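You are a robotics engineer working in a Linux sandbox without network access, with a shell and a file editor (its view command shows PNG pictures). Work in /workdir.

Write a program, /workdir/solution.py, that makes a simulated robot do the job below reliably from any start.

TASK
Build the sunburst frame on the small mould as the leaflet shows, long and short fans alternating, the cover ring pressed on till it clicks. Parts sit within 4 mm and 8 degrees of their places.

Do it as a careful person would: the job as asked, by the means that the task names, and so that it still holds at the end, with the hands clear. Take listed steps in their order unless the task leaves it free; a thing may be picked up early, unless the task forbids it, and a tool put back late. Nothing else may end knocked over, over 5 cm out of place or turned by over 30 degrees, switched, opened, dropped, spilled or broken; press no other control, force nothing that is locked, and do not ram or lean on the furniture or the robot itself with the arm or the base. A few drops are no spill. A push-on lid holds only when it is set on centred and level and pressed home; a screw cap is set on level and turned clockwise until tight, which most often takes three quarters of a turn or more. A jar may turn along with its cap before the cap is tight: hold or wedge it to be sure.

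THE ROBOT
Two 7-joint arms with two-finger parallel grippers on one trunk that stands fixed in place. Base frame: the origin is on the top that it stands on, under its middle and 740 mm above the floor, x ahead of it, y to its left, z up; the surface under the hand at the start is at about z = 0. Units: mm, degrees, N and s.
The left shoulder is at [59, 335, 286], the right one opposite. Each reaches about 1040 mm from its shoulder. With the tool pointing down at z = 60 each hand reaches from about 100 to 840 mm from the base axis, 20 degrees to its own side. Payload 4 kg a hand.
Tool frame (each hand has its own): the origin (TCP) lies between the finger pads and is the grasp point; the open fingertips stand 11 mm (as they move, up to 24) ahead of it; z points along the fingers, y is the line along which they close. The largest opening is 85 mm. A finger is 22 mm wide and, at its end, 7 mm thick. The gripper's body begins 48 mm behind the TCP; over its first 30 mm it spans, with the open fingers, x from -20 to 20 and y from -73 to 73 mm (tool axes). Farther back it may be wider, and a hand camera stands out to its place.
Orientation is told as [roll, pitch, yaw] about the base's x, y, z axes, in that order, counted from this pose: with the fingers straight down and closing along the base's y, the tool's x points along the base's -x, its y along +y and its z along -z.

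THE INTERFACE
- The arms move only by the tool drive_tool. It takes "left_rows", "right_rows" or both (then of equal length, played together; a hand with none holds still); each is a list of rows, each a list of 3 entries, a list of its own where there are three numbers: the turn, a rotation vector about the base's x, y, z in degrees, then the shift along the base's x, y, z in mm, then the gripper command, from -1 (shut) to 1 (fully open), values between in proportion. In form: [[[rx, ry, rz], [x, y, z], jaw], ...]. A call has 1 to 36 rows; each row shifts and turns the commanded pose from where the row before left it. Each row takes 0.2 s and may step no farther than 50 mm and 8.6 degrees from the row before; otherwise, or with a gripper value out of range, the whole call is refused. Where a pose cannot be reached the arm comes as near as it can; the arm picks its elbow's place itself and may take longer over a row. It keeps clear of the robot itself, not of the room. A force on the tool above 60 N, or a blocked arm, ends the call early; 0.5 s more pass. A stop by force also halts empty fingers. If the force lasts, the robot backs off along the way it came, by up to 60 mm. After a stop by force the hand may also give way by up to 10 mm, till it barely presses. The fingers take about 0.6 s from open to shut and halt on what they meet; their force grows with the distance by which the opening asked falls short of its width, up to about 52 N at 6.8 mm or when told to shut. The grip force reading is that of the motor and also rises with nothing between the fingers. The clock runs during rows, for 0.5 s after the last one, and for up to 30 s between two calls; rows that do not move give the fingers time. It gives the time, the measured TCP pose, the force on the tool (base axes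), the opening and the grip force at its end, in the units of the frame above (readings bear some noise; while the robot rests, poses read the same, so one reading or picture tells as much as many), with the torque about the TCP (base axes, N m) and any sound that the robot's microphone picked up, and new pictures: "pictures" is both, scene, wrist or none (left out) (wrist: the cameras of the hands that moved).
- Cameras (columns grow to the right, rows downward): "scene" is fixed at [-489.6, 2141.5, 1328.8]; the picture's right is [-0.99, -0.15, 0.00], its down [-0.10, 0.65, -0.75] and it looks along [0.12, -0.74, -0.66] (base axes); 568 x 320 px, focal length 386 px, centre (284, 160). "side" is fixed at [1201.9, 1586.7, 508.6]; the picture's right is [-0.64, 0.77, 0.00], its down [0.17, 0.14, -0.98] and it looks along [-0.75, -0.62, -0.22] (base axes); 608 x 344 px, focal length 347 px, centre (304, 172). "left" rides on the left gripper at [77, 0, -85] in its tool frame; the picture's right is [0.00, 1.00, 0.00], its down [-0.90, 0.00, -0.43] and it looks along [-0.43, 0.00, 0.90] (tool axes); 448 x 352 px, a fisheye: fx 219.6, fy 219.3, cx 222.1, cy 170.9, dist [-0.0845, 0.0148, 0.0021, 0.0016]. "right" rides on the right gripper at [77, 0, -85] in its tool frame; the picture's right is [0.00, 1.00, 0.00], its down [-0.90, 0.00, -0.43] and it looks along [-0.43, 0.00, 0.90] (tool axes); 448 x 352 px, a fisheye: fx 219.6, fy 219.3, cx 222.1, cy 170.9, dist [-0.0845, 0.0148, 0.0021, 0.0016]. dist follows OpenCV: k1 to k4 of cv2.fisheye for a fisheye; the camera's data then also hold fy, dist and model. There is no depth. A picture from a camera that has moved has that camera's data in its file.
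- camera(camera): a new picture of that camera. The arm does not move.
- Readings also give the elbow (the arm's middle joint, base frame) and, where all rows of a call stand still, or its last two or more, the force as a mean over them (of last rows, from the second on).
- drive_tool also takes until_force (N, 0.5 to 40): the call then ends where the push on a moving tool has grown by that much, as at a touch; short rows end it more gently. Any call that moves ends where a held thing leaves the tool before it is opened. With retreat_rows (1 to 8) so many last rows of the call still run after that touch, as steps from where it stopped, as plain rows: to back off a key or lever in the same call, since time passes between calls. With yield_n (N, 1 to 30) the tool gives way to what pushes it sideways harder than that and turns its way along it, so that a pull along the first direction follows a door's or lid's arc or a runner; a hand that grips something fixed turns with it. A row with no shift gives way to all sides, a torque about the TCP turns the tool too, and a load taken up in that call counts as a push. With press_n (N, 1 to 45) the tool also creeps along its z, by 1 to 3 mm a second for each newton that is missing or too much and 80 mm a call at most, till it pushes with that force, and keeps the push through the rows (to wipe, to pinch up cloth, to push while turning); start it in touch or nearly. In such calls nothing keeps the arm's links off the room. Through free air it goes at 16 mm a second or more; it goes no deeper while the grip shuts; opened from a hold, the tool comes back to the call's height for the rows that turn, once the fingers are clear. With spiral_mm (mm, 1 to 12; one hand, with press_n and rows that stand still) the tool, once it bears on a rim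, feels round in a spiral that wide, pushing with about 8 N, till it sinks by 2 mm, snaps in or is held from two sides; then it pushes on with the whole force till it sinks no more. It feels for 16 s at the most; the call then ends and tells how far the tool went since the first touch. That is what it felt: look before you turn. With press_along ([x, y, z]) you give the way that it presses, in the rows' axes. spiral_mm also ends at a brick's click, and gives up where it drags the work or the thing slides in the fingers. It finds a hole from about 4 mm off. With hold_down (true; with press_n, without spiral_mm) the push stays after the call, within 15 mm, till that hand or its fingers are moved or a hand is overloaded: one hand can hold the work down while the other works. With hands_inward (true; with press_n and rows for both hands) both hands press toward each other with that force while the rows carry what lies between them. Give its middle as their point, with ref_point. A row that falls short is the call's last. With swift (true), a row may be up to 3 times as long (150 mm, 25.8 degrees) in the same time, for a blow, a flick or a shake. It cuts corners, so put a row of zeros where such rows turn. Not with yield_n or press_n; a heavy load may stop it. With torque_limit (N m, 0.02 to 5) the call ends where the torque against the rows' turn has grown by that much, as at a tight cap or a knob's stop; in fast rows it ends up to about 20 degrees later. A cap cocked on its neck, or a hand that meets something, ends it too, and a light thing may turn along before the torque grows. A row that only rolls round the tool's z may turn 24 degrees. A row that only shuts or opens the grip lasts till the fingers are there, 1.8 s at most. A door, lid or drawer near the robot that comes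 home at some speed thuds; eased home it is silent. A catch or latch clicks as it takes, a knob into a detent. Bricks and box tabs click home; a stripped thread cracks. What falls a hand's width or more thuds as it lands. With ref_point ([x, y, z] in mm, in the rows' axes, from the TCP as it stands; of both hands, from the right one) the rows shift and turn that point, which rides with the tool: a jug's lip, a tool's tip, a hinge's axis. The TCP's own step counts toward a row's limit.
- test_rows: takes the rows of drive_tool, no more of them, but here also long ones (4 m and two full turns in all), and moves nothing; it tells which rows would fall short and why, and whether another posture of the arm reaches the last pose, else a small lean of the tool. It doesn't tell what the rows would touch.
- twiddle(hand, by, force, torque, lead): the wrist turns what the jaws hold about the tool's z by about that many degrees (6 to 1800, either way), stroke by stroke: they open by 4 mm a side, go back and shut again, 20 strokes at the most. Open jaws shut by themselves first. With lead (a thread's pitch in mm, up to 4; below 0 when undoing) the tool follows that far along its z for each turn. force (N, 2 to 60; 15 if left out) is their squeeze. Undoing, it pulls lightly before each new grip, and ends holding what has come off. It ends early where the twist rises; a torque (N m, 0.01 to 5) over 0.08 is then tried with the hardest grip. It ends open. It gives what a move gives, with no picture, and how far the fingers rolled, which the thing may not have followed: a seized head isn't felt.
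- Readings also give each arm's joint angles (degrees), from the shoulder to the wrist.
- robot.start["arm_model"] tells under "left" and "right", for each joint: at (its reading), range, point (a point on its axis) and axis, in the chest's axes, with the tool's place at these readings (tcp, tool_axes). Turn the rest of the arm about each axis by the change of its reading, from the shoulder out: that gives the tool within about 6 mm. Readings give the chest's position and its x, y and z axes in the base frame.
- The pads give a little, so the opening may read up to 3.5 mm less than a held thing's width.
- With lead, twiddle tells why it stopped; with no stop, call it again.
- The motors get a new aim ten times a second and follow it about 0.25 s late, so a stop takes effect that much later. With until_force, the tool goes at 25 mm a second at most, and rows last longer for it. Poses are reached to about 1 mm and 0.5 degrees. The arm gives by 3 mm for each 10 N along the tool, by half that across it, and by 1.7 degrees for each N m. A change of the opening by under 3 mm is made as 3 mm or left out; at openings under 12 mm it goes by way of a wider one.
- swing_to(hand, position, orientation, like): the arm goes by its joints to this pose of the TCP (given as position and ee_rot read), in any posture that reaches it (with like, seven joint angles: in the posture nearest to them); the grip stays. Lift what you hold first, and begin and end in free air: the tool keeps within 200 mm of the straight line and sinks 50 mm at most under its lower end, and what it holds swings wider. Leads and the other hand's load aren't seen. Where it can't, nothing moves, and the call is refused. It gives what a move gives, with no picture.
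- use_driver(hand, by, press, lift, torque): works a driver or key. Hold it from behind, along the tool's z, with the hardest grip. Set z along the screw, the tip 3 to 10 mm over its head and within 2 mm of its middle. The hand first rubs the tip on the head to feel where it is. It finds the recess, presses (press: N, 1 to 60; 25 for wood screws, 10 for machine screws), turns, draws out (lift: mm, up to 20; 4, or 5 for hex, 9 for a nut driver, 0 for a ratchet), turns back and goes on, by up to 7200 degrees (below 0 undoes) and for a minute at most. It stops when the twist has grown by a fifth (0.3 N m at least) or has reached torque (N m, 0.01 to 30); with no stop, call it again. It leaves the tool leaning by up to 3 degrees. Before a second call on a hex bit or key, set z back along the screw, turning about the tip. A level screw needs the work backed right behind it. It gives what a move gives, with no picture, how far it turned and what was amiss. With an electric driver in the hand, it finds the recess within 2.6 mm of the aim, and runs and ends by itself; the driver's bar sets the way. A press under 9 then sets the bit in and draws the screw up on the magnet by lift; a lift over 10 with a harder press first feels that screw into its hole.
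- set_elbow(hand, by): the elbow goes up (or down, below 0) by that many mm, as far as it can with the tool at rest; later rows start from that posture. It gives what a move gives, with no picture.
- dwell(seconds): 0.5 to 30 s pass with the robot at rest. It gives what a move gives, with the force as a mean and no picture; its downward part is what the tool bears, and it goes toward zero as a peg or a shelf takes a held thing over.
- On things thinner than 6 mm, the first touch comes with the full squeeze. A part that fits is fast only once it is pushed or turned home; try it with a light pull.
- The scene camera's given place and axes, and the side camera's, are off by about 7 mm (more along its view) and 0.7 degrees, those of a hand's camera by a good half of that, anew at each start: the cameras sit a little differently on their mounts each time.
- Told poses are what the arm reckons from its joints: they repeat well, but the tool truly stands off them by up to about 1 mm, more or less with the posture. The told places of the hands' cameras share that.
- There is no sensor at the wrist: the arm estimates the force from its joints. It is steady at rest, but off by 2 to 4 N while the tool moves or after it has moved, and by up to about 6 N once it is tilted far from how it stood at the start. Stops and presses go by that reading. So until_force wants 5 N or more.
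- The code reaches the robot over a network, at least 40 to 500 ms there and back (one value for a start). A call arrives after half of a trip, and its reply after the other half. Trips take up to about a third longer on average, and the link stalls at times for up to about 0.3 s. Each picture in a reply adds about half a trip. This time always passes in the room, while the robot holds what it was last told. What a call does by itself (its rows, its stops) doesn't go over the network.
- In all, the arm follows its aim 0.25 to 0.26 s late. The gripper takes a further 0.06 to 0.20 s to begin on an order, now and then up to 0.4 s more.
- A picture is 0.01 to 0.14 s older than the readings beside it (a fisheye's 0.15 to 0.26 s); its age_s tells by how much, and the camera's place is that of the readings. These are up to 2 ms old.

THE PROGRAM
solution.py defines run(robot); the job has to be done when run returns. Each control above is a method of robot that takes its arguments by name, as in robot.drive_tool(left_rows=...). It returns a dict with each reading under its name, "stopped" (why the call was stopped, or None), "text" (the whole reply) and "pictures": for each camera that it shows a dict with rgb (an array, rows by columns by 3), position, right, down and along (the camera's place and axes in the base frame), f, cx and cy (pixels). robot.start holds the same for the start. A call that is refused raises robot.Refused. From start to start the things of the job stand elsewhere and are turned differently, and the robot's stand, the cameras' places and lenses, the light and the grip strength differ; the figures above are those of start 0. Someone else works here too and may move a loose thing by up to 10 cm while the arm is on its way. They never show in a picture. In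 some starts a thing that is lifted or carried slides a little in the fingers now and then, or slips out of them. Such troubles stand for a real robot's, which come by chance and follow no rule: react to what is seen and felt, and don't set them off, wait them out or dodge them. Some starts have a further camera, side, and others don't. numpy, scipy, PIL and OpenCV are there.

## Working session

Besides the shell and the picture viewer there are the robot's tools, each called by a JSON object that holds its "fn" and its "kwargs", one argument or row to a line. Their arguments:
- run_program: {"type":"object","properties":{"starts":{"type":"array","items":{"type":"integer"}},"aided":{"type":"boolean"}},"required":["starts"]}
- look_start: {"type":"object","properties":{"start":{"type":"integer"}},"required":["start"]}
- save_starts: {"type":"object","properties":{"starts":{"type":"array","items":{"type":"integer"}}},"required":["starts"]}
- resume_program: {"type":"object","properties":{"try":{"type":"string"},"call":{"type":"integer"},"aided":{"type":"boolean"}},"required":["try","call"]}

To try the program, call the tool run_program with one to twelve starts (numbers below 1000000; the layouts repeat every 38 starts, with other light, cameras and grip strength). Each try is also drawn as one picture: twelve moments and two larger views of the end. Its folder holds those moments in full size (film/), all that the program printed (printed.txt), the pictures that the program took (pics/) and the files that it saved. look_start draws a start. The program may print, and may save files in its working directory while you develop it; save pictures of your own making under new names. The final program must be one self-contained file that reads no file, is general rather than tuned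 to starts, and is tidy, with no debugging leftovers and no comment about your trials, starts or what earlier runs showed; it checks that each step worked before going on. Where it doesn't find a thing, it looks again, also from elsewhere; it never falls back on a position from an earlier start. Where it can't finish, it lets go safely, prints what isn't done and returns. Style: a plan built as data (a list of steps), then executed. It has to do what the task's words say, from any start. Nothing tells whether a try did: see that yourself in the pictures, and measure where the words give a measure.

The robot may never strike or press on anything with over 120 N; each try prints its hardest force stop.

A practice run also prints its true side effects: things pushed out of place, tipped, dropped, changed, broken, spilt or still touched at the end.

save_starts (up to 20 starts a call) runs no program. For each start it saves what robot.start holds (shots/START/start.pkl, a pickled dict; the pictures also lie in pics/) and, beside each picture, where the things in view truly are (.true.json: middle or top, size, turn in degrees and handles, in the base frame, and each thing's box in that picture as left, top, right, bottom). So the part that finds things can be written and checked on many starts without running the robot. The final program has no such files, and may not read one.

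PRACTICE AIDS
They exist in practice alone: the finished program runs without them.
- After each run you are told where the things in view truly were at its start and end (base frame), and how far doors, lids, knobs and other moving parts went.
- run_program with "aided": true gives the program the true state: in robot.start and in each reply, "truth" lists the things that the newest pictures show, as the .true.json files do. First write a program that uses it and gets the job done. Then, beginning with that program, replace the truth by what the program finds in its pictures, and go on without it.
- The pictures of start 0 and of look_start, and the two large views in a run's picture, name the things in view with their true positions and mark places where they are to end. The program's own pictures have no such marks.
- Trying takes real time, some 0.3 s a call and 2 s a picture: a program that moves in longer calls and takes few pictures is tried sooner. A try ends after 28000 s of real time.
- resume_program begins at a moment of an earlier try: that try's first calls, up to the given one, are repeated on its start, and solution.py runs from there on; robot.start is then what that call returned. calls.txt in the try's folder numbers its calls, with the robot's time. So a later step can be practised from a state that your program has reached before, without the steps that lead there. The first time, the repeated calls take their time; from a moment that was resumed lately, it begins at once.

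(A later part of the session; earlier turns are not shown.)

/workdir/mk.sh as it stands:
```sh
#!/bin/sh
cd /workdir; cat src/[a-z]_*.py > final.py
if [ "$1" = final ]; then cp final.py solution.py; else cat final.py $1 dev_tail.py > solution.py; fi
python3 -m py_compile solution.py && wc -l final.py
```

View /workdir/v/near_foot.png

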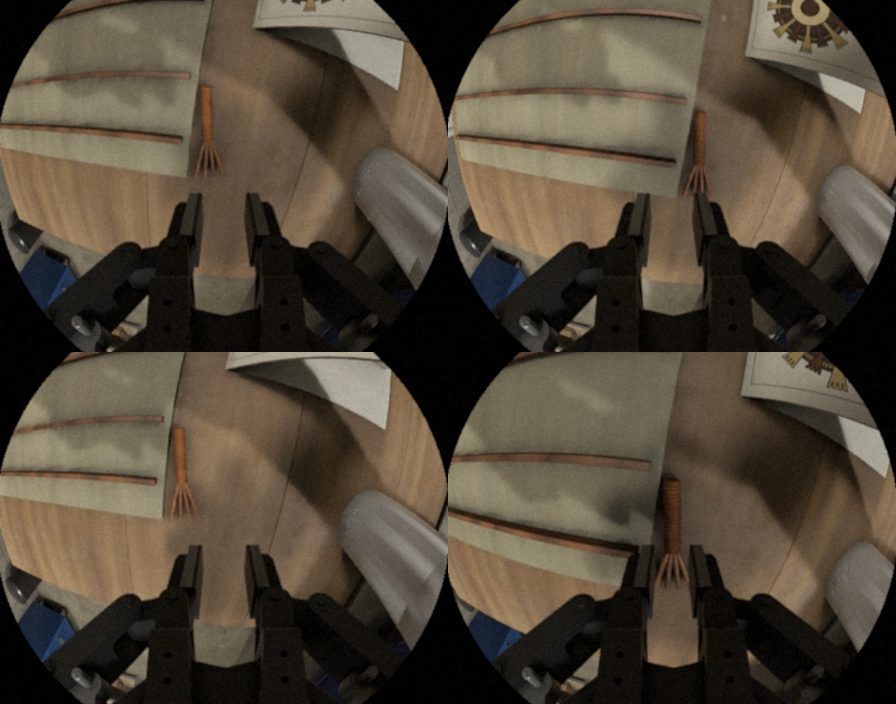

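```bash
cd /workdir && cat src/a_geometry.py src/b_outlines.py
```

```text
"""Builds the sunburst frame on the small mould, in the order of the leaflet.

Parts are found by fitting their known outlines to the pictures of the hand cameras. Each one is
looked at twice before it is taken, measured again in the fingers, set down by touch and checked
in its place. Lengths are in mm and angles in degrees; a pose is a 4 x 4 matrix in the base frame.
"""
from collections import Counter
from contextlib import suppress
from dataclasses import dataclass
from functools import lru_cache
from itertools import product

import cv2
import numpy as np
from scipy.ndimage import map_coordinates, maximum_filter
from scipy.optimize import least_squares
from scipy.spatial.transform import Rotation

# ---------------------------------------------------------------- poses

X, Y, Z = np.eye(3)
DOWN = np.diag([-1.0, 1.0, -1.0, 1.0])
inv = np.linalg.inv
norm = np.linalg.norm


def pose(at=(0, 0, 0), turn=(0, 0, 0)):
    """The pose with this origin and this rotation vector."""
    result = np.eye(4)
    result[:3, :3] = Rotation.from_rotvec(np.radians(turn)).as_matrix()
    result[:3, 3] = at
    return result


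def level(at, yaw=0.0):
    return pose(at, yaw * Z)


def carry(frame, points):
    return np.asarray(points, float) @ frame[:3, :3].T + frame[:3, 3]


def shifted(frame, by):
    return pose(by) @ frame


def at_height(frame, z):
    return shifted(frame, (z - frame[2, 3]) * Z)


def turn_of(frame):
    return Rotation.from_matrix(frame[:3, :3]).as_rotvec(degrees=True)


def bearing(vector):
    return np.degrees(np.arctan2(vector[1], vector[0]))


def yaw_of(frame):
    return bearing(frame[:3, 0])


def tilt_of(frame):
    return np.degrees(np.arccos(min(1.0, abs(frame[2, 2]))))


def heading(yaw):
    return np.array([np.cos(np.radians(yaw)), np.sin(np.radians(yaw)), 0.0])


def wrap(angle, period=360.0):
    return (angle + period / 2) % period - period / 2


def apart(a, b):
    """The level distance between two poses."""
    return norm(a[:2, 3] - b[:2, 3])


def unit(vectors):
    return vectors / (norm(vectors, axis=-1, keepdims=True) + 1e-9)


# ---------------------------------------------------------------- outlines of the parts

# A tint is two ways of weighing red, green and blue. A part is higher than what lies around it in
# at least one of them: in brightness where it is lit, and in hue where it lies in a shadow.
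CREAM = ((-0.5, 2.0, -0.5), (-2.5, 2.5, 0.0))
STRAW = ((0.0, 1.25, -0.25), (0.75, 1.5, -2.0))
RED = ((1.75, -0.75, -0.75), (2.2, -0.9, -1.3))
BROWN = ((1.75, -0.6, -1.15), (1.5, -1.5, 0.0))
WOOD = ((1.0, 0.25, -0.25), (2.0, -0.5, -0.5))
UNCLEAR = np.nan
STEM = 5.7      # the radius of a fan's stem


class Outline:
    """A part's edges in its own frame, in short pieces that run from `point` by `tangent` either way.
    An edge lies `radius` beside its point, as a rod's does. Where the `wall` beneath an edge faces
    the camera, the edge shows that much lower. The part looks the same when turned by its `period`.
    At its `core` points it is either `red` or pale."""

    def __init__(self, edges, middle=(0, 0, 0), period=0.0, core=(), red=False):
        self.point, self.tangent, self.outward, self.tint, self.radius, self.wall, self.group = (
            np.array(column, float) for column in zip(*edges))
        self.middle, self.period = np.array(middle, float), period
        self.core, self.red = np.reshape(core, (-1, 3)), red

    def attitudes(self, tilts):
        """The ways in which the part may be turned, if it tilts by one of these angles."""
        for yaw in np.arange(0, self.period or 1, 3.0):
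            yield level((0, 0, 0), yaw)
            for tilt in tilts:
                for axis in (yaw + 90, yaw - 90) if self.period == 360 else range(0, 360, 30):
                    yield pose(turn=tilt * heading(axis)) @ level((0, 0, 0), yaw)


def circle(r, z, facing, tint, radius=0.0, wall=0.0, group=0, count=64):
    return [(r * heading(a) + z * Z, 2 * heading(a + 90), facing * heading(a), tint, radius, wall, group)
            for a in np.arange(count) * 360 / count]


def rod(start, end, parts, sides, tint, radius, group):
    along = unit(end - start)
    return [(start + part * (end - start), 2.4 * along, side * np.cross(Z, along), tint, radius, 0.0, group)
            for part in parts for side in sides]


def mould_outline(rim=120.7, rim_z=-6.0, boss=33.9, boss_z=3.8):
    return Outline(circle(rim, rim_z, 1, BROWN, 2.0, UNCLEAR, count=96)
                   + circle(boss, boss_z, 1, BROWN, 0.7, UNCLEAR, 1))


def hoop_outline(r=110.0, z=6.0, tube=4.6):
    return Outline(circle(r, z, 1, STRAW, tube) + circle(r, z, -1, STRAW, tube, group=1))


def ring_outline(outer=41.7, inner=37.8, collar_z=16.2, slot=15.3, teeth=63.3, teeth_z=17.5):
    edges = circle(outer, collar_z, 1, CREAM, 1.8, UNCLEAR) + circle(inner, collar_z, -1, CREAM, 1.8, UNCLEAR)
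    for angle in np.arange(16) * 22.5:
        out, across, tooth = heading(angle), heading(angle + 90), heading(angle + 11.25)
        edges += [(r * out + side * slot / 2 * across + teeth_z * Z, 2 * out, -side * across, WOOD, 0.0, 0.0, 1)
                  for r in (52, 58) for side in (-1, 1)]
        edges.append((teeth * tooth + teeth_z * Z, 2 * np.cross(Z, tooth), tooth, WOOD, 0.0, 0.0, 1))
    return Outline(edges, period=22.5)


def cover_outline(outer=63.5, inner=33.0, z=17.2, wall=8.5):
    return Outline(circle(outer, z, 1, CREAM, 2.0, wall) + circle(inner, z, -1, CREAM, 2.0, UNCLEAR, 1))


def fan_outline(length, spread, stem_tint, tint, held=False, hidden=0, ray=1.9, root=4.5):
    """A fan with its butt at the origin and its rays along x, but for a `hidden` length of its stem."""
    edges = rod(0 * X, 54 * X, np.linspace(0.1, 0.9, 9), (-1, 1), stem_tint, STEM, 0)
    for y in (-3, -1.5, 0, 1.5, 3):
        rim = np.sqrt(STEM ** 2 - y ** 2)
        edges.append(((0, y, rim), 1.2 * Y, -X, stem_tint, 0.0, 2 * rim if held else UNCLEAR, 0))
    for place in (-1, -1 / 3, 1 / 3, 1):
        start, end = 54 * X + place * root * Y, length * X + place * spread * Y
        edges += rod(start, end, (0.55, 0.67, 0.79, 0.91), (-1, 1), tint, ray, 1)
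        if abs(place) == 1:
            edges += rod(start, end, (0.2, 0.37), (place,), tint, ray, 1)
        edges += [(end, 0.8 * Y, X, tint, 0.8, 0.0, 1)] * 2
    core = [(x, 0, STEM / 2) for x in range(max(10, hidden), 50, 4)]
    return Outline([edge for edge in edges if edge[0][0] >= hidden], (length / 2, 0, 0), 360.0, core, tint is RED)
```

```bash
cd /workdir && cat src/c_vision.py
```

```text
# ---------------------------------------------------------------- seeing

EDGE_STEP = 0.07        # the least relative step in colour that counts as an edge
DARK = 8.0              # steps count for less where the picture is about this dark
FIELD = 1.02            # the usable half angle of a hand camera, in radians


def fingertip(opening):
    """How far the fingertips stand ahead of the TCP."""
    return np.interp(opening, [0, 25, 45, 65, 85], [23.3, 23.0, 20.9, 17.0, 10.1])


class View:
    """A hand camera's picture, with the hand's state and the camera's mounting error."""

    def __init__(self, picture, tool, opening, mount):
        axes = np.stack([picture[key] for key in ("right", "down", "along")], axis=1)
        self.told = pose(picture["position"])
        self.told[:3, :3] = Rotation.from_matrix(axes).as_matrix()
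        self.camera = self.told @ mount
        self.tool, self.opening = tool, opening
        self.focal = np.array([picture["f"], picture.get("fy", picture["f"])])
        self.centre = np.array([picture["cx"], picture["cy"]])
        self.lens = np.r_[1.0, picture["dist"]][::-1]
        self.colours = cv2.GaussianBlur(np.asarray(picture["rgb"], np.float32) + 2, (0, 0), 0.7)

    def project(self, points, camera=None):
        local = carry(inv(self.camera if camera is None else camera), points)
        across = norm(local[..., :2], axis=-1) + 1e-9
        angle = np.minimum(np.arctan2(across, local[..., 2]), 1.4)
        scale = angle * np.polyval(self.lens, angle ** 2) / across
        return self.centre + self.focal * local[..., :2] * scale[..., None]

    def shows(self, points):
        """Which points lie inside the picture and are not behind the gripper."""
        pixels = self.project(points)
        size = np.array(self.colours.shape[1::-1])
        seen = ((pixels > 4) & (pixels < size - 5)).all(-1)
        seen &= unit(points - self.camera[:3, 3]) @ self.camera[:3, 2] > np.cos(FIELD)
        local = carry(inv(self.tool), points)
        eye = (inv(self.tool) @ self.camera)[:3, 3]
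        for x in (14, 0, -12):
            part = (eye[0] - x) / np.maximum(eye[0] - local[..., 0], 1e-6)
            out = abs(eye[1] + part * (local[..., 1] - eye[1])) - self.opening / 2
            back = fingertip(self.opening) - eye[2] - part * (local[..., 2] - eye[2])
            pad = (back > -2) & (out > -1) & (out < 10)
            links = (back > 26) & (out > -1 - self.opening / 6) & (out < 12 + 2 * (back - 26))
            seen &= ~((part < 1) & (pad | links | (back > 76)))
        return seen

    def silhouette(self, outline, frame):
        """Where the outline's edges lie on the part as seen from here, and which ones show."""
        sight = unit(outline.point - carry(inv(frame), self.camera[:3, 3]))
        side = unit(np.cross(outline.tangent, sight))
        side *= np.sign((side * outline.outward).sum(1))[:, None]
        wall = np.where((sight * outline.outward).sum(1) < -0.03, outline.wall, 0.0)
        points = outline.point + side * outline.radius[:, None] - np.outer(np.nan_to_num(wall), Z)
        return points, side, ~np.isnan(wall) & self.shows(carry(frame, points))

    def edges(self, outline, frame, reach):
        """Looks up to `reach` pixels across each edge of the outline for that edge."""
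        points, side, seen = self.silhouette(outline, frame)
        index, points, side = np.flatnonzero(seen), points[seen], side[seen]
        pixels = self.project(carry(frame, points))
        along = self.project(carry(frame, points + outline.tangent[seen])) - pixels
        normal = unit(along)[:, ::-1] * [-1, 1]
        scale = ((self.project(carry(frame, points + side)) - pixels) * normal).sum(1)
        normal *= np.sign(scale)[:, None]
        offsets = np.arange(-reach - 2, reach + 2.1, 0.5)
        grid = (pixels[:, None, None] + offsets[:, None, None] * normal[:, None, None]
                + np.linspace(-1, 1, 5)[:, None] * along[:, None, None])
        values = np.stack([map_coordinates(self.colours[..., i], [grid[..., 1], grid[..., 0]], order=1,
                                           mode="nearest").mean(2) for i in range(3)], 1)
        usual = values.mean(2, keepdims=True)
        profile = outline.tint[seen] @ (values / usual) / (1 + DARK / usual.mean(1, keepdims=True))
        step = sum(np.roll(profile, i, 2) - np.roll(profile, -i, 2) for i in (1, 2, 3))[..., 3:-3] / 3
        before, here, after, offsets = step[..., :-2], step[..., 1:-1], step[..., 2:], offsets[4:-4]
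        peaks = np.where((here >= before) & (here > after) & (here > EDGE_STEP), here, 0.0)
        exact = offsets + np.clip(0.25 * (before - after) / np.minimum(before - 2 * here + after, -1e-6), -0.25, 0.25)
        weights = np.sqrt(np.minimum(peaks, 0.3)) * np.exp(-(offsets / reach) ** 2)
        best = (np.arange(len(index)),
                *np.divmod(np.argmax(weights.reshape(-1, 2 * len(offsets)), 1), len(offsets)))
        miss, found = exact[best], peaks[best] > 0
        close = found & (abs(miss) < np.maximum(1.2, abs(scale)))
        return Edges(self, points[found], (pixels + miss[:, None] * normal)[found], normal[found], index, index[close])


@dataclass
class Edges:
    """Points of a part, matched with the edges found for them in one view."""
    view: View
    points: np.ndarray
    pixels: np.ndarray
    normal: np.ndarray
    expected: np.ndarray    # the pieces of the outline that should show
    borne_out: np.ndarray   # those that do, at their places

    def errors(self, frame, camera=None):
        return ((self.view.project(carry(frame, self.points), camera) - self.pixels) * self.normal).sum(1)


def support(outline, frame, view):
    """How well the view bears out the outline's edges and its colour, from 0 to 1."""
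    edges = view.edges(outline, frame, 2.0)
    if len(edges.expected) < 0.2 * len(outline.point):
        return 0.0
    expected, hits = outline.group[edges.expected], outline.group[edges.borne_out]
    shares = [((hits == group).sum() + 1) / ((expected == group).sum() + 2) for group in set(expected)]
    result = np.prod(shares) ** (1 / len(shares))
    core = carry(frame, outline.core)
    columns, rows = np.rint(view.project(core[view.shows(core)])).astype(int).T
    if len(rows):
        redness = np.median(view.colours[rows, columns, 0] / view.colours[rows, columns, 1])
        result *= np.clip((redness - 1.13 if outline.red else 1.5 - redness) / 0.2, 0, 1)
    return result


def shows_winding(frame, view):
    """Whether the view shows the ribs of a fan's wound stem, next to the butt."""
    points = [[(x, y, STEM - 0.3) for y in (-2, 0, 2)] for x in np.arange(2, 20, 0.65)]
    columns, rows = view.project(carry(frame, points)).T
    light = np.log(map_coordinates(view.colours.sum(2), [rows, columns], order=1).mean(0))
    return np.median(abs(light[2:-2] - (light[:-4] + light[4:]) / 2)) > 0.045


def nudged(frame, change, pivot=(0, 0, 0)):
    """The pose, shifted and turned about a point of its own by six small numbers."""
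    return frame @ pose(np.add(change[:3], pivot), change[3:]) @ pose(np.negative(pivot))


def fit(outline, frame, views, slack, reaches):
    """Fits a part's pose to the views; `slack` is how far it may shift and turn on each own axis."""
    slack = np.asarray(slack, float)
    change = np.zeros(6)
    for reach in reaches:
        matches = [view.edges(outline, nudged(frame, change * slack, outline.middle), reach) for view in views]

        def errors(trial):
            moved = nudged(frame, trial * slack, outline.middle)
            return np.concatenate([match.errors(moved) for match in matches])

        for _ in range(3):
            error = errors(change)
            slope = np.stack([errors(change + 1e-3 * axis) - error for axis in np.eye(6)], 1) / 1e-3
            weighted = slope.T / (1 + (3 * error / reach) ** 2)
            change -= np.linalg.solve(weighted @ slope + np.eye(6), weighted @ error + change)
    return nudged(frame, change * slack, outline.middle)


def slopes(view, tint, points):
    """How clearly, and toward which side, the tint rises at each point of a level grid."""
    flat = cv2.remap(view.colours, view.project(points).astype(np.float32), None, cv2.INTER_LINEAR)
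    flat = cv2.GaussianBlur(flat, (0, 0), 0.8)
    rises = np.stack(np.gradient(flat, axis=(0, 1)), -2) / (cv2.blur(flat, (7, 7)) + 2)[:, :, None]
    tinted = [rises @ weights for weights in np.reshape(tint, (2, 3))]
    return sum(rise / (0.04 + norm(rise, axis=-1, keepdims=True)) for rise in tinted) * view.shows(points)[..., None]


def spot(outline, views, around, half, heights, tilts, most):
    """The poses within `half` of a place at which the views together look most like the outline."""
    cell = np.clip((views[0].camera[2, 3] - np.mean(heights)) / 170, 1.2, 2.0)
    offsets = outline.point + outline.outward * outline.radius[:, None] - outline.middle
    tints = [tuple(tint.flat) for tint in outline.tint]
    rim, size = int(norm(offsets, axis=1).max() / cell) + 2, 2 * int(half / cell)
    xs, ys = (around[i] + cell * (np.arange(size + 2 * rim) - rim - size / 2) for i in (0, 1))

    @lru_cache(maxsize=None)
    def layer(tint, z):
        """For 16 directions, how clearly each cell at this height shows an edge that faces that way."""
        grid = np.stack(np.broadcast_arrays(xs[:, None], ys[None, :], z), -1)
        slope = np.mean([slopes(view, tint, grid) for view in views], 0)
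        return [(-50 * slope @ heading(22.5 * k)[:2]).astype(np.int16) for k in range(16)]

    frames = [at_height(attitude, z) for attitude in outline.attitudes(tilts) for z in heights]
    best, which = np.zeros((size, size), np.int16), np.zeros((size, size), int)
    for number, frame in enumerate(frames):
        points = carry(frame, offsets)
        if points[:, 2].min() < 0 or points[:, 2].max() > 120:
            continue
        cells = (np.rint(points[:, :2] / cell).astype(int) + rim).tolist()
        ways = (np.rint(bearing(frame[:3, :3] @ outline.outward.T) / 22.5).astype(int) % 16).tolist()
        score = np.zeros_like(best)
        for tint, z, way, (i, j) in zip(tints, (points[:, 2] // 5 * 5 + 2.5).tolist(), ways, cells):
            score += layer(tint, z)[way][i:i + size, j:j + size]
        which[score > best] = number
        best = np.maximum(best, score)
    peaks = np.argwhere((best == maximum_filter(best, int(24 / cell))) & (best > 14 * len(offsets)))
    return [shifted(frames[which[i, j]], (xs[i + rim], ys[j + rim], 0)) @ pose(-outline.middle)
            for i, j in sorted(peaks, key=lambda peak: -best[tuple(peak)])[:most]]


def calibrate(outline, frame, views):
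    """Finds a camera's mounting error, and the place of a level thing of known height, together."""
    slack = np.array([4, 4, 4, 0.5, 0.5, 0.5])
    change = np.zeros(8)

    def unpack(trial):
        return pose(trial[:3], trial[3:6]), shifted(frame, (trial[6], trial[7], 0))

    for reach in (10, 6, 3, 2, 1.5):
        matches = [view.edges(outline, unpack(change)[1], reach) for view in views]

        def errors(trial):
            mount, moved = unpack(trial)
            return np.concatenate([match.errors(moved, match.view.told @ mount) for match in matches]
                                  + [trial[:6] / slack])

        change = least_squares(errors, change, loss="cauchy", f_scale=reach / 3, max_nfev=15).x
        for view in views:
            view.camera = view.told @ unpack(change)[0]
    return unpack(change)
```

```bash
cd /workdir && ./mk.sh final && cp solution.py solution_036.py && grep -n -E "open\(|pickle|truth|import |print\(" solution.py; awk 'length>120' solution.py | wc -l; python3 -m pyflakes solution.py 2>&1 | head; ls runs | sed 's/.*start//' | sort -n | uniq | awk '$1>531' | tr '\n' ' '
```

```text
1189 final.py
7:from collections import Counter
8:from contextlib import suppress
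9:from dataclasses import dataclass
10:from functools import lru_cache
11:from itertools import product
13:import cv2
14:import numpy as np
15:from scipy.ndimage import map_coordinates, maximum_filter
16:from scipy.optimize import least_squares
17:from scipy.spatial.transform import Rotation
1184:        print("The sunburst frame is built.")
1186:        print(f"Stopped: {reason}. Not done:", "; ".join(step[0] for step in PLAN[number:]))
0
python3.13: No module named pyflakes
536 539 542 545 558 559 561 562 565 603 641 
```

{"fn": "run_program", "kwargs": {
  "starts": [760,763,766,769,772,775,778,781,784,787,790,793]
}}

```text
start 760: the program ran to its end; ended at 951 s after 436 calls; force stops 0; side effects: none; picture: runs/036_start760/film.png
truly, at the start (base frame, mm): outer hoop middle [428.0, -392.0, 15.0], turned 90.0 degrees; slotted ring middle [428.0, -392.0, 18.0], turned 90.0 degrees; long ray fan middle [627.0, 166.0, 22.0], turned 90.0 degrees; long ray fan middle [585.0, 166.0, 22.0], turned 90.0 degrees; long ray fan middle [543.0, 166.0, 22.0], turned 90.0 degrees; long ray fan middle [501.0, 166.0, 22.0], turned 90.0 degrees; long ray fan middle [459.0, 166.0, 22.0], turned 90.0 degrees; long ray fan middle [417.0, 166.0, 22.0], turned 90.0 degrees; long ray fan middle [375.0, 166.0, 22.0], turned 90.0 degrees; long ray fan middle [333.0, 166.0, 22.0], turned 90.0 degrees; short ray fan middle [627.0, 296.0, 22.0], turned 90.0 degrees; short ray fan middle [585.0, 296.0, 22.0], turned 90.0 degrees; short ray fan middle [543.0, 296.0, 22.0], turned 90.0 degrees; short ray fan middle [501.0, 296.0, 22.0], turned 90.0 degrees; short ray fan middle [459.0, 296.0, 22.0], turned 90.0 degrees; short ray fan middle [417.0, 296.0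, 22.0], turned 90.0 degrees
truly, at the end (base frame, mm): outer hoop middle [455.0, -70.0, 60.0], turned 90.0 degrees; slotted ring middle [456.0, -70.0, 66.0], turned 90.0 degrees; long ray fan middle [528.0, -141.0, 68.0], turned -45.0 degrees; long ray fan middle [457.0, -171.0, 68.0], turned -89.0 degrees; long ray fan middle [456.0, 32.0, 68.0], turned 91.0 degrees; long ray fan middle [384.0, -141.0, 68.0], turned -135.0 degrees; long ray fan middle [355.0, -69.0, 68.0], turned 180.0 degrees; long ray fan middle [384.0, 2.0, 68.0], turned 135.0 degrees; long ray fan middle [556.0, -70.0, 68.0], turned 0.0 degrees; long ray fan middle [527.0, 1.0, 68.0], turned 45.0 degrees; short ray fan middle [421.0, 14.0, 68.0], turned 112.0 degrees; short ray fan middle [539.0, -104.0, 68.0], turned -23.0 degrees; short ray fan middle [372.0, -35.0, 68.0], turned 158.0 degrees; short ray fan middle [540.0, -34.0, 68.0], turned 23.0 degrees; short ray fan middle [372.0, -105.0, 68.0], turned -157.0 degrees; short ray fan middle [491.0, -154.0, 68.0], turned -67.0 degrees
The sunburst frame is built.

start 763: the program ran to its end; ended at 777 s after 410 calls; force stops 0; side effects: none; picture: runs/036_start763/film.png
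truly, at the start (base frame, mm): outer hoop middle [528.0, -292.0, 15.0], turned 90.0 degrees; slotted ring middle [528.0, -292.0, 18.0], turned 90.0 degrees; long ray fan middle [727.0, 265.0, 22.0], turned 90.0 degrees; long ray fan middle [685.0, 265.0, 22.0], turned 90.0 degrees; long ray fan middle [643.0, 265.0, 22.0], turned 90.0 degrees; long ray fan middle [601.0, 265.0, 22.0], turned 90.0 degrees; long ray fan middle [559.0, 265.0, 22.0], turned 90.0 degrees; long ray fan middle [517.0, 265.0, 22.0], turned 90.0 degrees; long ray fan middle [475.0, 265.0, 22.0], turned 90.0 degrees; long ray fan middle [433.0, 265.0, 22.0], turned 90.0 degrees; short ray fan middle [727.0, 396.0, 22.0], turned 90.0 degrees; short ray fan middle [685.0, 396.0, 22.0], turned 90.0 degrees; short ray fan middle [643.0, 396.0, 22.0], turned 90.0 degrees; short ray fan middle [601.0, 395.0, 22.0], turned 90.0 degrees; short ray fan middle [559.0, 395.0, 22.0], turned 90.0 degrees; short ray fan middle [517.0, 395.0, 22.0], turned 90.0 degrees
truly, at the end (base frame, mm): outer hoop middle [556.0, 31.0, 60.0], turned 90.0 degrees; slotted ring middle [554.0, 30.0, 66.0], turned 90.0 degrees; long ray fan middle [554.0, -71.0, 68.0], turned -90.0 degrees; long ray fan middle [483.0, -40.0, 68.0], turned -135.0 degrees; long ray fan middle [454.0, 31.0, 68.0], turned -180.0 degrees; long ray fan middle [484.0, 102.0, 68.0], turned 134.0 degrees; long ray fan middle [554.0, 131.0, 68.0], turned 90.0 degrees; long ray fan middle [625.0, -41.0, 68.0], turned -45.0 degrees; long ray fan middle [655.0, 31.0, 68.0], turned 0.0 degrees; long ray fan middle [625.0, 102.0, 68.0], turned 44.0 degrees; short ray fan middle [589.0, 115.0, 68.0], turned 67.0 degrees; short ray fan middle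 [638.0, 66.0, 68.0], turned 22.0 degrees; short ray fan middle [639.0, -5.0, 68.0], turned -23.0 degrees; short ray fan middle [520.0, 114.0, 68.0], turned 111.0 degrees; short ray fan middle [519.0, -54.0, 68.0], turned -112.0 degrees; short ray fan middle [471.0, 65.0, 68.0], turned 158.0 degrees
The sunburst frame is built.

start 766: the program ran to its end; ended at 758 s after 408 calls; force stops 0; side effects: none; picture: runs/036_start766/film.png
truly, at the start (base frame, mm): outer hoop middle [528.0, -342.0, 15.0], turned 90.0 degrees; slotted ring middle [528.0, -342.0, 18.0], turned 90.0 degrees; long ray fan middle [727.0, 216.0, 22.0], turned 90.0 degrees; long ray fan middle [685.0, 216.0, 22.0], turned 90.0 degrees; long ray fan middle [643.0, 216.0, 22.0], turned 90.0 degrees; long ray fan middle [601.0, 216.0, 22.0], turned 90.0 degrees; long ray fan middle [559.0, 216.0, 22.0], turned 90.0 degrees; long ray fan middle [517.0, 216.0, 22.0], turned 90.0 degrees; long ray fan middle [475.0, 216.0, 22.0], turned 90.0 degrees; long ray fan middle [433.0, 216.0, 22.0], turned 90.0 degrees; short ray fan middle [727.0, 346.0, 22.0], turned 90.0 degrees; short ray fan middle [685.0, 346.0, 22.0], turned 90.0 degrees; short ray fan middle [643.0, 346.0, 22.0], turned 90.0 degrees; short ray fan middle [601.0, 346.0, 22.0], turned 90.0 degrees; short ray fan middle [559.0, 346.0, 22.0], turned 90.0 degrees; short ray fan middle [517.0, 346.0, 22.0], turned 90.0 degrees
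truly, at the end (base frame, mm): outer hoop middle [557.0, -19.0, 60.0], turned 90.0 degrees; slotted ring middle [555.0, -18.0, 66.0], turned 90.0 degrees; long ray fan middle [483.0, -91.0, 68.0], turned -134.0 degrees; long ray fan middle [455.0, -19.0, 68.0], turned -179.0 degrees; long ray fan middle [484.0, 51.0, 68.0], turned 135.0 degrees; long ray fan middle [554.0, 81.0, 68.0], turned 91.0 degrees; long ray fan middle [627.0, -91.0, 68.0], turned -46.0 degrees; long ray fan middle [556.0, -119.0, 68.0], turned -89.0 degrees; long ray fan middle [655.0, -19.0, 68.0], turned -1.0 degrees; long ray fan middle [625.0, 52.0, 68.0], turned 45.0 degrees; short ray fan middle [521.0, -102.0, 68.0], turned -111.0 degrees; short ray fan middle [472.0, -53.0, 68.0], turned -157.0 degrees; short ray fan middle [472.0, 15.0, 68.0], turned 159.0 degrees; short ray fan middle [520.0, 64.0, 68.0], turned 113.0 degrees; short ray fan middle [590.0, -104.0, 68.0], turned -68.0 degrees; short ray fan middle [589.0, 64.0, 68.0], turned 68.0 degrees
The sunburst frame is built.

start 769: the program ran to its end; ended at 766 s after 408 calls; force stops 0; side effects: none; picture: runs/036_start769/film.png
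truly, at the start (base frame, mm): outer hoop middle [528.0, -342.0, 15.0], turned 90.0 degrees; slotted ring middle [528.0, -342.0, 18.0], turned 90.0 degrees; long ray fan middle [727.0, 216.0, 22.0], turned 90.0 degrees; long ray fan middle [685.0, 216.0, 22.0], turned 90.0 degrees; long ray fan middle [643.0, 216.0, 22.0], turned 90.0 degrees; long ray fan middle [601.0, 216.0, 22.0], turned 90.0 degrees; long ray fan middle [559.0, 216.0, 22.0], turned 90.0 degrees; long ray fan middle [517.0, 216.0, 22.0], turned 90.0 degrees; long ray fan middle [475.0, 216.0, 22.0], turned 90.0 degrees; long ray fan middle [433.0, 216.0, 22.0], turned 90.0 degrees; short ray fan middle [727.0, 346.0, 22.0], turned 90.0 degrees; short ray fan middle [685.0, 346.0, 22.0], turned 90.0 degrees; short ray fan middle [643.0, 346.0, 22.0], turned 90.0 degrees; short ray fan middle [601.0, 346.0, 22.0], turned 90.0 degrees; short ray fan middle [559.0, 346.0, 22.0], turned 90.0 degrees; short ray fan middle [517.0, 346.0, 22.0], turned 90.0 degrees
truly, at the end (base frame, mm): outer hoop middle [556.0, -22.0, 60.0], turned 90.0 degrees; slotted ring middle [555.0, -19.0, 66.0], turned 90.0 degrees; long ray fan middle [454.0, -21.0, 68.0], turned -179.0 degrees; long ray fan middle [484.0, 51.0, 68.0], turned 135.0 degrees; long ray fan middle [554.0, 82.0, 68.0], turned 90.0 degrees; long ray fan middle [484.0, -91.0, 68.0], turned -134.0 degrees; long ray fan middle [556.0, -121.0, 68.0], turned -88.0 degrees; long ray fan middle [627.0, -91.0, 68.0], turned -44.0 degrees; long ray fan middle [656.0, -20.0, 68.0], turned -1.0 degrees; long ray fan middle [627.0, 52.0, 68.0], turned 44.0 degrees; short ray fan middle [520.0, 65.0, 68.0], turned 112.0 degrees; short ray fan middle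 [590.0, 64.0, 68.0], turned 66.0 degrees; short ray fan middle [471.0, 15.0, 68.0], turned 158.0 degrees; short ray fan middle [521.0, -104.0, 68.0], turned -111.0 degrees; short ray fan middle [471.0, -55.0, 68.0], turned -156.0 degrees; short ray fan middle [590.0, -104.0, 68.0], turned -67.0 degrees
The sunburst frame is built.

start 772: the program ran to its end; ended at 840 s after 453 calls; force stops 0; side effects: none; picture: runs/036_start772/film.png
truly, at the start (base frame, mm): outer hoop middle [528.0, -292.0, 15.0], turned 90.0 degrees; slotted ring middle [528.0, -292.0, 18.0], turned 90.0 degrees; long ray fan middle [727.0, 265.0, 22.0], turned 90.0 degrees; long ray fan middle [685.0, 265.0, 22.0], turned 90.0 degrees; long ray fan middle [643.0, 265.0, 22.0], turned 90.0 degrees; long ray fan middle [601.0, 265.0, 22.0], turned 90.0 degrees; long ray fan middle [559.0, 265.0, 22.0], turned 90.0 degrees; long ray fan middle [517.0, 265.0, 22.0], turned 90.0 degrees; long ray fan middle [475.0, 265.0, 22.0], turned 90.0 degrees; long ray fan middle [433.0, 265.0, 22.0], turned 90.0 degrees; short ray fan middle [727.0, 396.0, 22.0], turned 90.0 degrees; short ray fan middle [685.0, 396.0, 22.0], turned 90.0 degrees; short ray fan middle [643.0, 396.0, 22.0], turned 90.0 degrees; short ray fan middle [601.0, 395.0, 22.0], turned 90.0 degrees; short ray fan middle [559.0, 395.0, 22.0], turned 90.0 degrees; short ray fan middle [517.0, 395.0, 22.0], turned 90.0 degrees
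truly, at the end (base frame, mm): outer hoop middle [556.0, 31.0, 60.0], turned 90.0 degrees; slotted ring middle [556.0, 31.0, 66.0], turned 90.0 degrees; long ray fan middle [484.0, 102.0, 68.0], turned 136.0 degrees; long ray fan middle [555.0, 131.0, 68.0], turned 90.0 degrees; long ray fan middle [455.0, 30.0, 68.0], turned -179.0 degrees; long ray fan middle [485.0, -41.0, 68.0], turned -135.0 degrees; long ray fan middle [556.0, -69.0, 68.0], turned -90.0 degrees; long ray fan middle [627.0, -40.0, 68.0], turned -45.0 degrees; long ray fan middle [656.0, 31.0, 68.0], turned -1.0 degrees; long ray fan middle [626.0, 102.0, 68.0], turned 44.0 degrees; short ray fan middle [590.0, 114.0, 68.0], turned 67.0 degrees; short ray fan middle [639.0, 66.0, 68.0], turned 22.0 degrees; short ray fan middle [591.0, -51.0, 68.0], turned -67.0 degrees; short ray fan middle [522.0, -52.0, 68.0], turned -111.0 degrees; short ray fan middle [472.0, 65.0, 68.0], turned 158.0 degrees; short ray fan middle [521.0, 114.0, 68.0], turned 113.0 degrees
The sunburst frame is built.

start 775: the program ran to its end; ended at 787 s after 407 calls; force stops 0; side effects: none; picture: runs/036_start775/film.png
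truly, at the start (base frame, mm): outer hoop middle [528.0, -342.0, 15.0], turned 90.0 degrees; slotted ring middle [528.0, -342.0, 18.0], turned 90.0 degrees; long ray fan middle [727.0, 216.0, 22.0], turned 90.0 degrees; long ray fan middle [685.0, 216.0, 22.0], turned 90.0 degrees; long ray fan middle [643.0, 216.0, 22.0], turned 90.0 degrees; long ray fan middle [601.0, 216.0, 22.0], turned 90.0 degrees; long ray fan middle [559.0, 216.0, 22.0], turned 90.0 degrees; long ray fan middle [517.0, 216.0, 22.0], turned 90.0 degrees; long ray fan middle [475.0, 216.0, 22.0], turned 90.0 degrees; long ray fan middle [433.0, 216.0, 22.0], turned 90.0 degrees; short ray fan middle [727.0, 346.0, 22.0], turned 90.0 degrees; short ray fan middle [685.0, 346.0, 22.0], turned 90.0 degrees; short ray fan middle [643.0, 346.0, 22.0], turned 90.0 degrees; short ray fan middle [601.0, 346.0, 22.0], turned 90.0 degrees; short ray fan middle [559.0, 346.0, 22.0], turned 90.0 degrees; short ray fan middle [517.0, 346.0, 22.0], turned 90.0 degrees
truly, at the end (base frame, mm): outer hoop middle [556.0, -21.0, 60.0], turned 90.0 degrees; slotted ring middle [555.0, -20.0, 66.0], turned 90.0 degrees; long ray fan middle [483.0, -91.0, 68.0], turned -135.0 degrees; long ray fan middle [454.0, -20.0, 68.0], turned -179.0 degrees; long ray fan middle [484.0, 51.0, 68.0], turned 135.0 degrees; long ray fan middle [555.0, 81.0, 68.0], turned 90.0 degrees; long ray fan middle [555.0, -120.0, 68.0], turned -90.0 degrees; long ray fan middle [627.0, -92.0, 68.0], turned -45.0 degrees; long ray fan middle [656.0, -20.0, 68.0], turned 0.0 degrees; long ray fan middle [627.0, 52.0, 68.0], turned 45.0 degrees; short ray fan middle [520.0, 64.0, 68.0], turned 113.0 degrees; short ray fan middle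 [471.0, 15.0, 68.0], turned 158.0 degrees; short ray fan middle [520.0, -104.0, 68.0], turned -112.0 degrees; short ray fan middle [471.0, -55.0, 68.0], turned -157.0 degrees; short ray fan middle [590.0, -103.0, 68.0], turned -67.0 degrees; short ray fan middle [640.0, 14.0, 68.0], turned 22.0 degrees
The sunburst frame is built.

start 778: the program ran to its end; ended at 866 s after 408 calls; force stops 0; side effects: none; picture: runs/036_start778/film.png
truly, at the start (base frame, mm): outer hoop middle [528.0, -342.0, 15.0], turned 90.0 degrees; slotted ring middle [528.0, -342.0, 18.0], turned 90.0 degrees; long ray fan middle [727.0, 216.0, 22.0], turned 90.0 degrees; long ray fan middle [685.0, 216.0, 22.0], turned 90.0 degrees; long ray fan middle [643.0, 216.0, 22.0], turned 90.0 degrees; long ray fan middle [601.0, 216.0, 22.0], turned 90.0 degrees; long ray fan middle [559.0, 216.0, 22.0], turned 90.0 degrees; long ray fan middle [517.0, 216.0, 22.0], turned 90.0 degrees; long ray fan middle [475.0, 216.0, 22.0], turned 90.0 degrees; long ray fan middle [433.0, 216.0, 22.0], turned 90.0 degrees; short ray fan middle [727.0, 346.0, 22.0], turned 90.0 degrees; short ray fan middle [685.0, 346.0, 22.0], turned 90.0 degrees; short ray fan middle [643.0, 346.0, 22.0], turned 90.0 degrees; short ray fan middle [601.0, 346.0, 22.0], turned 90.0 degrees; short ray fan middle [559.0, 346.0, 22.0], turned 90.0 degrees; short ray fan middle [517.0, 346.0, 22.0], turned 90.0 degrees
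truly, at the end (base frame, mm): outer hoop middle [556.0, -20.0, 60.0], turned 90.0 degrees; slotted ring middle [555.0, -20.0, 66.0], turned 90.0 degrees; long ray fan middle [484.0, -91.0, 68.0], turned -136.0 degrees; long ray fan middle [455.0, -20.0, 68.0], turned -179.0 degrees; long ray fan middle [484.0, 51.0, 68.0], turned 135.0 degrees; long ray fan middle [555.0, 81.0, 68.0], turned 91.0 degrees; long ray fan middle [556.0, -119.0, 68.0], turned -89.0 degrees; long ray fan middle [627.0, -90.0, 68.0], turned -44.0 degrees; long ray fan middle [657.0, -19.0, 68.0], turned 0.0 degrees; long ray fan middle [627.0, 52.0, 68.0], turned 46.0 degrees; short ray fan middle [590.0, 64.0, 68.0], turned 67.0 degrees; short ray fan middle [640.0, 15.0, 68.0], turned 23.0 degrees; short ray fan middle [521.0, 64.0, 68.0], turned 113.0 degrees; short ray fan middle [521.0, -103.0, 68.0], turned -112.0 degrees; short ray fan middle [472.0, 15.0, 68.0], turned 157.0 degrees; short ray fan middle [590.0, -104.0, 68.0], turned -67.0 degrees
The sunburst frame is built.

start 781: the program ran to its end; ended at 759 s after 408 calls; force stops 0; side effects: none; picture: runs/036_start781/film.png
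truly, at the start (base frame, mm): outer hoop middle [528.0, -342.0, 15.0], turned 90.0 degrees; slotted ring middle [528.0, -342.0, 18.0], turned 90.0 degrees; long ray fan middle [727.0, 215.0, 22.0], turned 90.0 degrees; long ray fan middle [685.0, 215.0, 22.0], turned 90.0 degrees; long ray fan middle [643.0, 215.0, 22.0], turned 90.0 degrees; long ray fan middle [601.0, 215.0, 22.0], turned 90.0 degrees; long ray fan middle [559.0, 215.0, 22.0], turned 90.0 degrees; long ray fan middle [517.0, 215.0, 22.0], turned 90.0 degrees; long ray fan middle [475.0, 215.0, 22.0], turned 90.0 degrees; long ray fan middle [433.0, 215.0, 22.0], turned 90.0 degrees; short ray fan middle [727.0, 346.0, 22.0], turned 90.0 degrees; short ray fan middle [685.0, 346.0, 22.0], turned 90.0 degrees; short ray fan middle [643.0, 346.0, 22.0], turned 90.0 degrees; short ray fan middle [601.0, 345.0, 22.0], turned 90.0 degrees; short ray fan middle [559.0, 345.0, 22.0], turned 90.0 degrees; short ray fan middle [517.0, 345.0, 22.0], turned 90.0 degrees
truly, at the end (base frame, mm): outer hoop middle [556.0, -21.0, 60.0], turned 90.0 degrees; slotted ring middle [555.0, -19.0, 66.0], turned 90.0 degrees; long ray fan middle [556.0, -121.0, 68.0], turned -89.0 degrees; long ray fan middle [484.0, -92.0, 68.0], turned -134.0 degrees; long ray fan middle [455.0, -20.0, 68.0], turned -179.0 degrees; long ray fan middle [483.0, 51.0, 68.0], turned 136.0 degrees; long ray fan middle [555.0, 81.0, 68.0], turned 90.0 degrees; long ray fan middle [627.0, -91.0, 68.0], turned -46.0 degrees; long ray fan middle [656.0, -19.0, 68.0], turned -1.0 degrees; long ray fan middle [626.0, 52.0, 68.0], turned 44.0 degrees; short ray fan middle [520.0, 64.0, 68.0], turned 114.0 degrees; short ray fan middle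 [470.0, 16.0, 68.0], turned 158.0 degrees; short ray fan middle [520.0, -104.0, 68.0], turned -112.0 degrees; short ray fan middle [471.0, -55.0, 68.0], turned -156.0 degrees; short ray fan middle [590.0, -104.0, 68.0], turned -67.0 degrees; short ray fan middle [590.0, 65.0, 68.0], turned 67.0 degrees
The sunburst frame is built.

start 784: the program ran to its end; ended at 803 s after 408 calls; force stops 0; side effects: none; picture: runs/036_start784/film.png
truly, at the start (base frame, mm): outer hoop middle [528.0, -342.0, 15.0], turned 90.0 degrees; slotted ring middle [528.0, -342.0, 18.0], turned 90.0 degrees; long ray fan middle [727.0, 215.0, 22.0], turned 90.0 degrees; long ray fan middle [685.0, 215.0, 22.0], turned 90.0 degrees; long ray fan middle [643.0, 215.0, 22.0], turned 90.0 degrees; long ray fan middle [601.0, 215.0, 22.0], turned 90.0 degrees; long ray fan middle [559.0, 215.0, 22.0], turned 90.0 degrees; long ray fan middle [517.0, 215.0, 22.0], turned 90.0 degrees; long ray fan middle [475.0, 215.0, 22.0], turned 90.0 degrees; long ray fan middle [433.0, 215.0, 22.0], turned 90.0 degrees; short ray fan middle [727.0, 346.0, 22.0], turned 90.0 degrees; short ray fan middle [685.0, 346.0, 22.0], turned 90.0 degrees; short ray fan middle [643.0, 346.0, 22.0], turned 90.0 degrees; short ray fan middle [601.0, 345.0, 22.0], turned 90.0 degrees; short ray fan middle [559.0, 345.0, 22.0], turned 90.0 degrees; short ray fan middle [517.0, 345.0, 22.0], turned 90.0 degrees
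truly, at the end (base frame, mm): outer hoop middle [557.0, -20.0, 60.0], turned 90.0 degrees; slotted ring middle [555.0, -19.0, 66.0], turned 90.0 degrees; long ray fan middle [485.0, -91.0, 68.0], turned -133.0 degrees; long ray fan middle [455.0, -19.0, 68.0], turned -179.0 degrees; long ray fan middle [484.0, 52.0, 68.0], turned 135.0 degrees; long ray fan middle [555.0, 82.0, 68.0], turned 89.0 degrees; long ray fan middle [555.0, -119.0, 68.0], turned -89.0 degrees; long ray fan middle [626.0, -90.0, 68.0], turned -45.0 degrees; long ray fan middle [656.0, -20.0, 68.0], turned -1.0 degrees; long ray fan middle [626.0, 51.0, 68.0], turned 44.0 degrees; short ray fan middle [521.0, 64.0, 68.0], turned 113.0 degrees; short ray fan middle [471.0, 15.0, 68.0], turned 158.0 degrees; short ray fan middle [590.0, 65.0, 68.0], turned 67.0 degrees; short ray fan middle [472.0, -54.0, 68.0], turned -156.0 degrees; short ray fan middle [590.0, -104.0, 68.0], turned -67.0 degrees; short ray fan middle [521.0, -103.0, 68.0], turned -111.0 degrees
The sunburst frame is built.

start 787: the program ran to its end; ended at 856 s after 449 calls; force stops 0; side effects: none; picture: runs/036_start787/film.png
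truly, at the start (base frame, mm): outer hoop middle [528.0, -342.0, 15.0], turned 90.0 degrees; slotted ring middle [528.0, -342.0, 18.0], turned 90.0 degrees; long ray fan middle [727.0, 216.0, 22.0], turned 90.0 degrees; long ray fan middle [685.0, 216.0, 22.0], turned 90.0 degrees; long ray fan middle [643.0, 216.0, 22.0], turned 90.0 degrees; long ray fan middle [601.0, 216.0, 22.0], turned 90.0 degrees; long ray fan middle [559.0, 216.0, 22.0], turned 90.0 degrees; long ray fan middle [517.0, 216.0, 22.0], turned 90.0 degrees; long ray fan middle [475.0, 216.0, 22.0], turned 90.0 degrees; long ray fan middle [433.0, 216.0, 22.0], turned 90.0 degrees; short ray fan middle [727.0, 346.0, 22.0], turned 90.0 degrees; short ray fan middle [685.0, 346.0, 22.0], turned 90.0 degrees; short ray fan middle [643.0, 346.0, 22.0], turned 90.0 degrees; short ray fan middle [601.0, 346.0, 22.0], turned 90.0 degrees; short ray fan middle [559.0, 346.0, 22.0], turned 90.0 degrees; short ray fan middle [517.0, 346.0, 22.0], turned 90.0 degrees
truly, at the end (base frame, mm): outer hoop middle [557.0, -21.0, 60.0], turned 90.0 degrees; slotted ring middle [556.0, -19.0, 66.0], turned 90.0 degrees; long ray fan middle [484.0, -91.0, 68.0], turned -135.0 degrees; long ray fan middle [455.0, -19.0, 68.0], turned 180.0 degrees; long ray fan middle [485.0, 52.0, 68.0], turned 135.0 degrees; long ray fan middle [556.0, 81.0, 68.0], turned 91.0 degrees; long ray fan middle [556.0, -120.0, 68.0], turned -90.0 degrees; long ray fan middle [627.0, -90.0, 68.0], turned -45.0 degrees; long ray fan middle [656.0, -19.0, 68.0], turned 0.0 degrees; long ray fan middle [627.0, 52.0, 68.0], turned 45.0 degrees; short ray fan middle [639.0, 15.0, 68.0], turned 22.0 degrees; short ray fan middle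 [640.0, -54.0, 68.0], turned -22.0 degrees; short ray fan middle [591.0, -103.0, 68.0], turned -67.0 degrees; short ray fan middle [522.0, -103.0, 68.0], turned -112.0 degrees; short ray fan middle [521.0, 65.0, 68.0], turned 113.0 degrees; short ray fan middle [473.0, 16.0, 68.0], turned 158.0 degrees
The sunburst frame is built.

start 790: the program ran to its end; ended at 901 s after 472 calls; force stops 0; side effects: none; picture: runs/036_start790/film.png
truly, at the start (base frame, mm): outer hoop middle [478.0, -342.0, 15.0], turned 90.0 degrees; slotted ring middle [478.0, -342.0, 18.0], turned 90.0 degrees; long ray fan middle [677.0, 215.0, 22.0], turned 90.0 degrees; long ray fan middle [635.0, 215.0, 22.0], turned 90.0 degrees; long ray fan middle [593.0, 215.0, 22.0], turned 90.0 degrees; long ray fan middle [551.0, 215.0, 22.0], turned 90.0 degrees; long ray fan middle [509.0, 215.0, 22.0], turned 90.0 degrees; long ray fan middle [467.0, 215.0, 22.0], turned 90.0 degrees; long ray fan middle [425.0, 215.0, 22.0], turned 90.0 degrees; long ray fan middle [383.0, 215.0, 22.0], turned 90.0 degrees; short ray fan middle [677.0, 346.0, 22.0], turned 90.0 degrees; short ray fan middle [635.0, 346.0, 22.0], turned 90.0 degrees; short ray fan middle [593.0, 346.0, 22.0], turned 90.0 degrees; short ray fan middle [551.0, 345.0, 22.0], turned 90.0 degrees; short ray fan middle [509.0, 345.0, 22.0], turned 90.0 degrees; short ray fan middle [467.0, 345.0, 22.0], turned 90.0 degrees
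truly, at the end (base frame, mm): outer hoop middle [506.0, -18.0, 60.0], turned 90.0 degrees; slotted ring middle [505.0, -19.0, 66.0], turned 90.0 degrees; long ray fan middle [404.0, -20.0, 68.0], turned -179.0 degrees; long ray fan middle [434.0, 52.0, 68.0], turned 135.0 degrees; long ray fan middle [505.0, 81.0, 68.0], turned 90.0 degrees; long ray fan middle [433.0, -91.0, 68.0], turned -135.0 degrees; long ray fan middle [504.0, -120.0, 68.0], turned -91.0 degrees; long ray fan middle [575.0, -91.0, 68.0], turned -46.0 degrees; long ray fan middle [605.0, -20.0, 68.0], turned 0.0 degrees; long ray fan middle [576.0, 52.0, 68.0], turned 46.0 degrees; short ray fan middle [470.0, 65.0, 68.0], turned 113.0 degrees; short ray fan middle [589.0, 15.0, 68.0], turned 22.0 degrees; short ray fan middle [421.0, 15.0, 68.0], turned 158.0 degrees; short ray fan middle [589.0, -54.0, 68.0], turned -22.0 degrees; short ray fan middle [421.0, -54.0, 68.0], turned -157.0 degrees; short ray fan middle [540.0, -104.0, 68.0], turned -68.0 degrees
The sunburst frame is built.

start 793: the program ran to its end; ended at 849 s after 484 calls; force stops 0; side effects: none; picture: runs/036_start793/film.png
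truly, at the start (base frame, mm): outer hoop middle [428.0, -392.0, 15.0], turned 90.0 degrees; slotted ring middle [428.0, -392.0, 18.0], turned 90.0 degrees; long ray fan middle [627.0, 165.0, 22.0], turned 90.0 degrees; long ray fan middle [585.0, 165.0, 22.0], turned 90.0 degrees; long ray fan middle [543.0, 165.0, 22.0], turned 90.0 degrees; long ray fan middle [501.0, 165.0, 22.0], turned 90.0 degrees; long ray fan middle [459.0, 165.0, 22.0], turned 90.0 degrees; long ray fan middle [417.0, 165.0, 22.0], turned 90.0 degrees; long ray fan middle [375.0, 165.0, 22.0], turned 90.0 degrees; long ray fan middle [333.0, 165.0, 22.0], turned 90.0 degrees; short ray fan middle [627.0, 296.0, 22.0], turned 90.0 degrees; short ray fan middle [585.0, 296.0, 22.0], turned 90.0 degrees; short ray fan middle [543.0, 296.0, 22.0], turned 90.0 degrees; short ray fan middle [501.0, 295.0, 22.0], turned 90.0 degrees; short ray fan middle [459.0, 295.0, 22.0], turned 90.0 degrees; short ray fan middle [417.0, 295.0, 22.0], turned 90.0 degrees
truly, at the end (base frame, mm): outer hoop middle [456.0, -70.0, 60.0], turned 91.0 degrees; slotted ring middle [455.0, -69.0, 66.0], turned 90.0 degrees; long ray fan middle [525.0, -139.0, 68.0], turned -45.0 degrees; long ray fan middle [455.0, -169.0, 68.0], turned -89.0 degrees; long ray fan middle [454.0, 32.0, 68.0], turned 91.0 degrees; long ray fan middle [384.0, -139.0, 68.0], turned -135.0 degrees; long ray fan middle [354.0, -69.0, 68.0], turned -180.0 degrees; long ray fan middle [383.0, 2.0, 68.0], turned 136.0 degrees; long ray fan middle [555.0, -69.0, 68.0], turned 0.0 degrees; long ray fan middle [526.0, 3.0, 68.0], turned 45.0 degrees; short ray fan middle [538.0, -33.0, 68.0], turned 23.0 degrees; short ray fan middle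 [538.0, -103.0, 68.0], turned -22.0 degrees; short ray fan middle [489.0, -152.0, 68.0], turned -67.0 degrees; short ray fan middle [420.0, 14.0, 68.0], turned 113.0 degrees; short ray fan middle [372.0, -103.0, 68.0], turned -157.0 degrees; short ray fan middle [371.0, -34.0, 68.0], turned 158.0 degrees
The sunburst frame is built.
```

```bash
cd /workdir && ls runs/036_start772; head -5 runs/036_start772/calls.txt | cut -c1-250; tail -3 runs/036_start772/calls.txt | cut -c1-250; grep -c . runs/036_start772/printed.txt; for d in runs/036_*; do echo "$d: $(grep -i -o -E 'left the tool|thud|click|snap|blocked' $d/calls.txt | sort | uniq -c | tr '\n' ' ')"; done
python3 - <<'E'
import cv2,glob,numpy as np
ims=[]
for d in sorted(glob.glob('/workdir/runs/036_*')):
    p=sorted(glob.glob(d+'/pics/*.png'),key=lambda s:int(s.split('/')[-1].split('_')[0]))[-1]
    im=cv2.imread(p)[0:260,64:384].copy()
    cv2.putText(im,d[-3:],(4,16),0,0.6,(0,255,255),2); ims.append(im)
cv2.imwrite('/workdir/v/end036.png',np.vstack([np.hstack(ims[i:i+4]) for i in (0,4,8)]))
E
```

```text
calls.txt
film
film.png
pics
printed.txt
solution.py
1 1.2 s drive_tool
2 7.1 s swing_to
3 8.3 s drive_tool
4 18.0 s swing_to
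5 22.3 s drive_tool
451 831.5 s camera
452 834.5 s drive_tool
453 840.1 s swing_to
1
runs/036_start760: 
runs/036_start763: 
runs/036_start766: 
runs/036_start769: 
runs/036_start772: 
runs/036_start775: 
runs/036_start778: 
runs/036_start781: 
runs/036_start784: 
runs/036_start787: 
runs/036_start790: 
runs/036_start793: 
```

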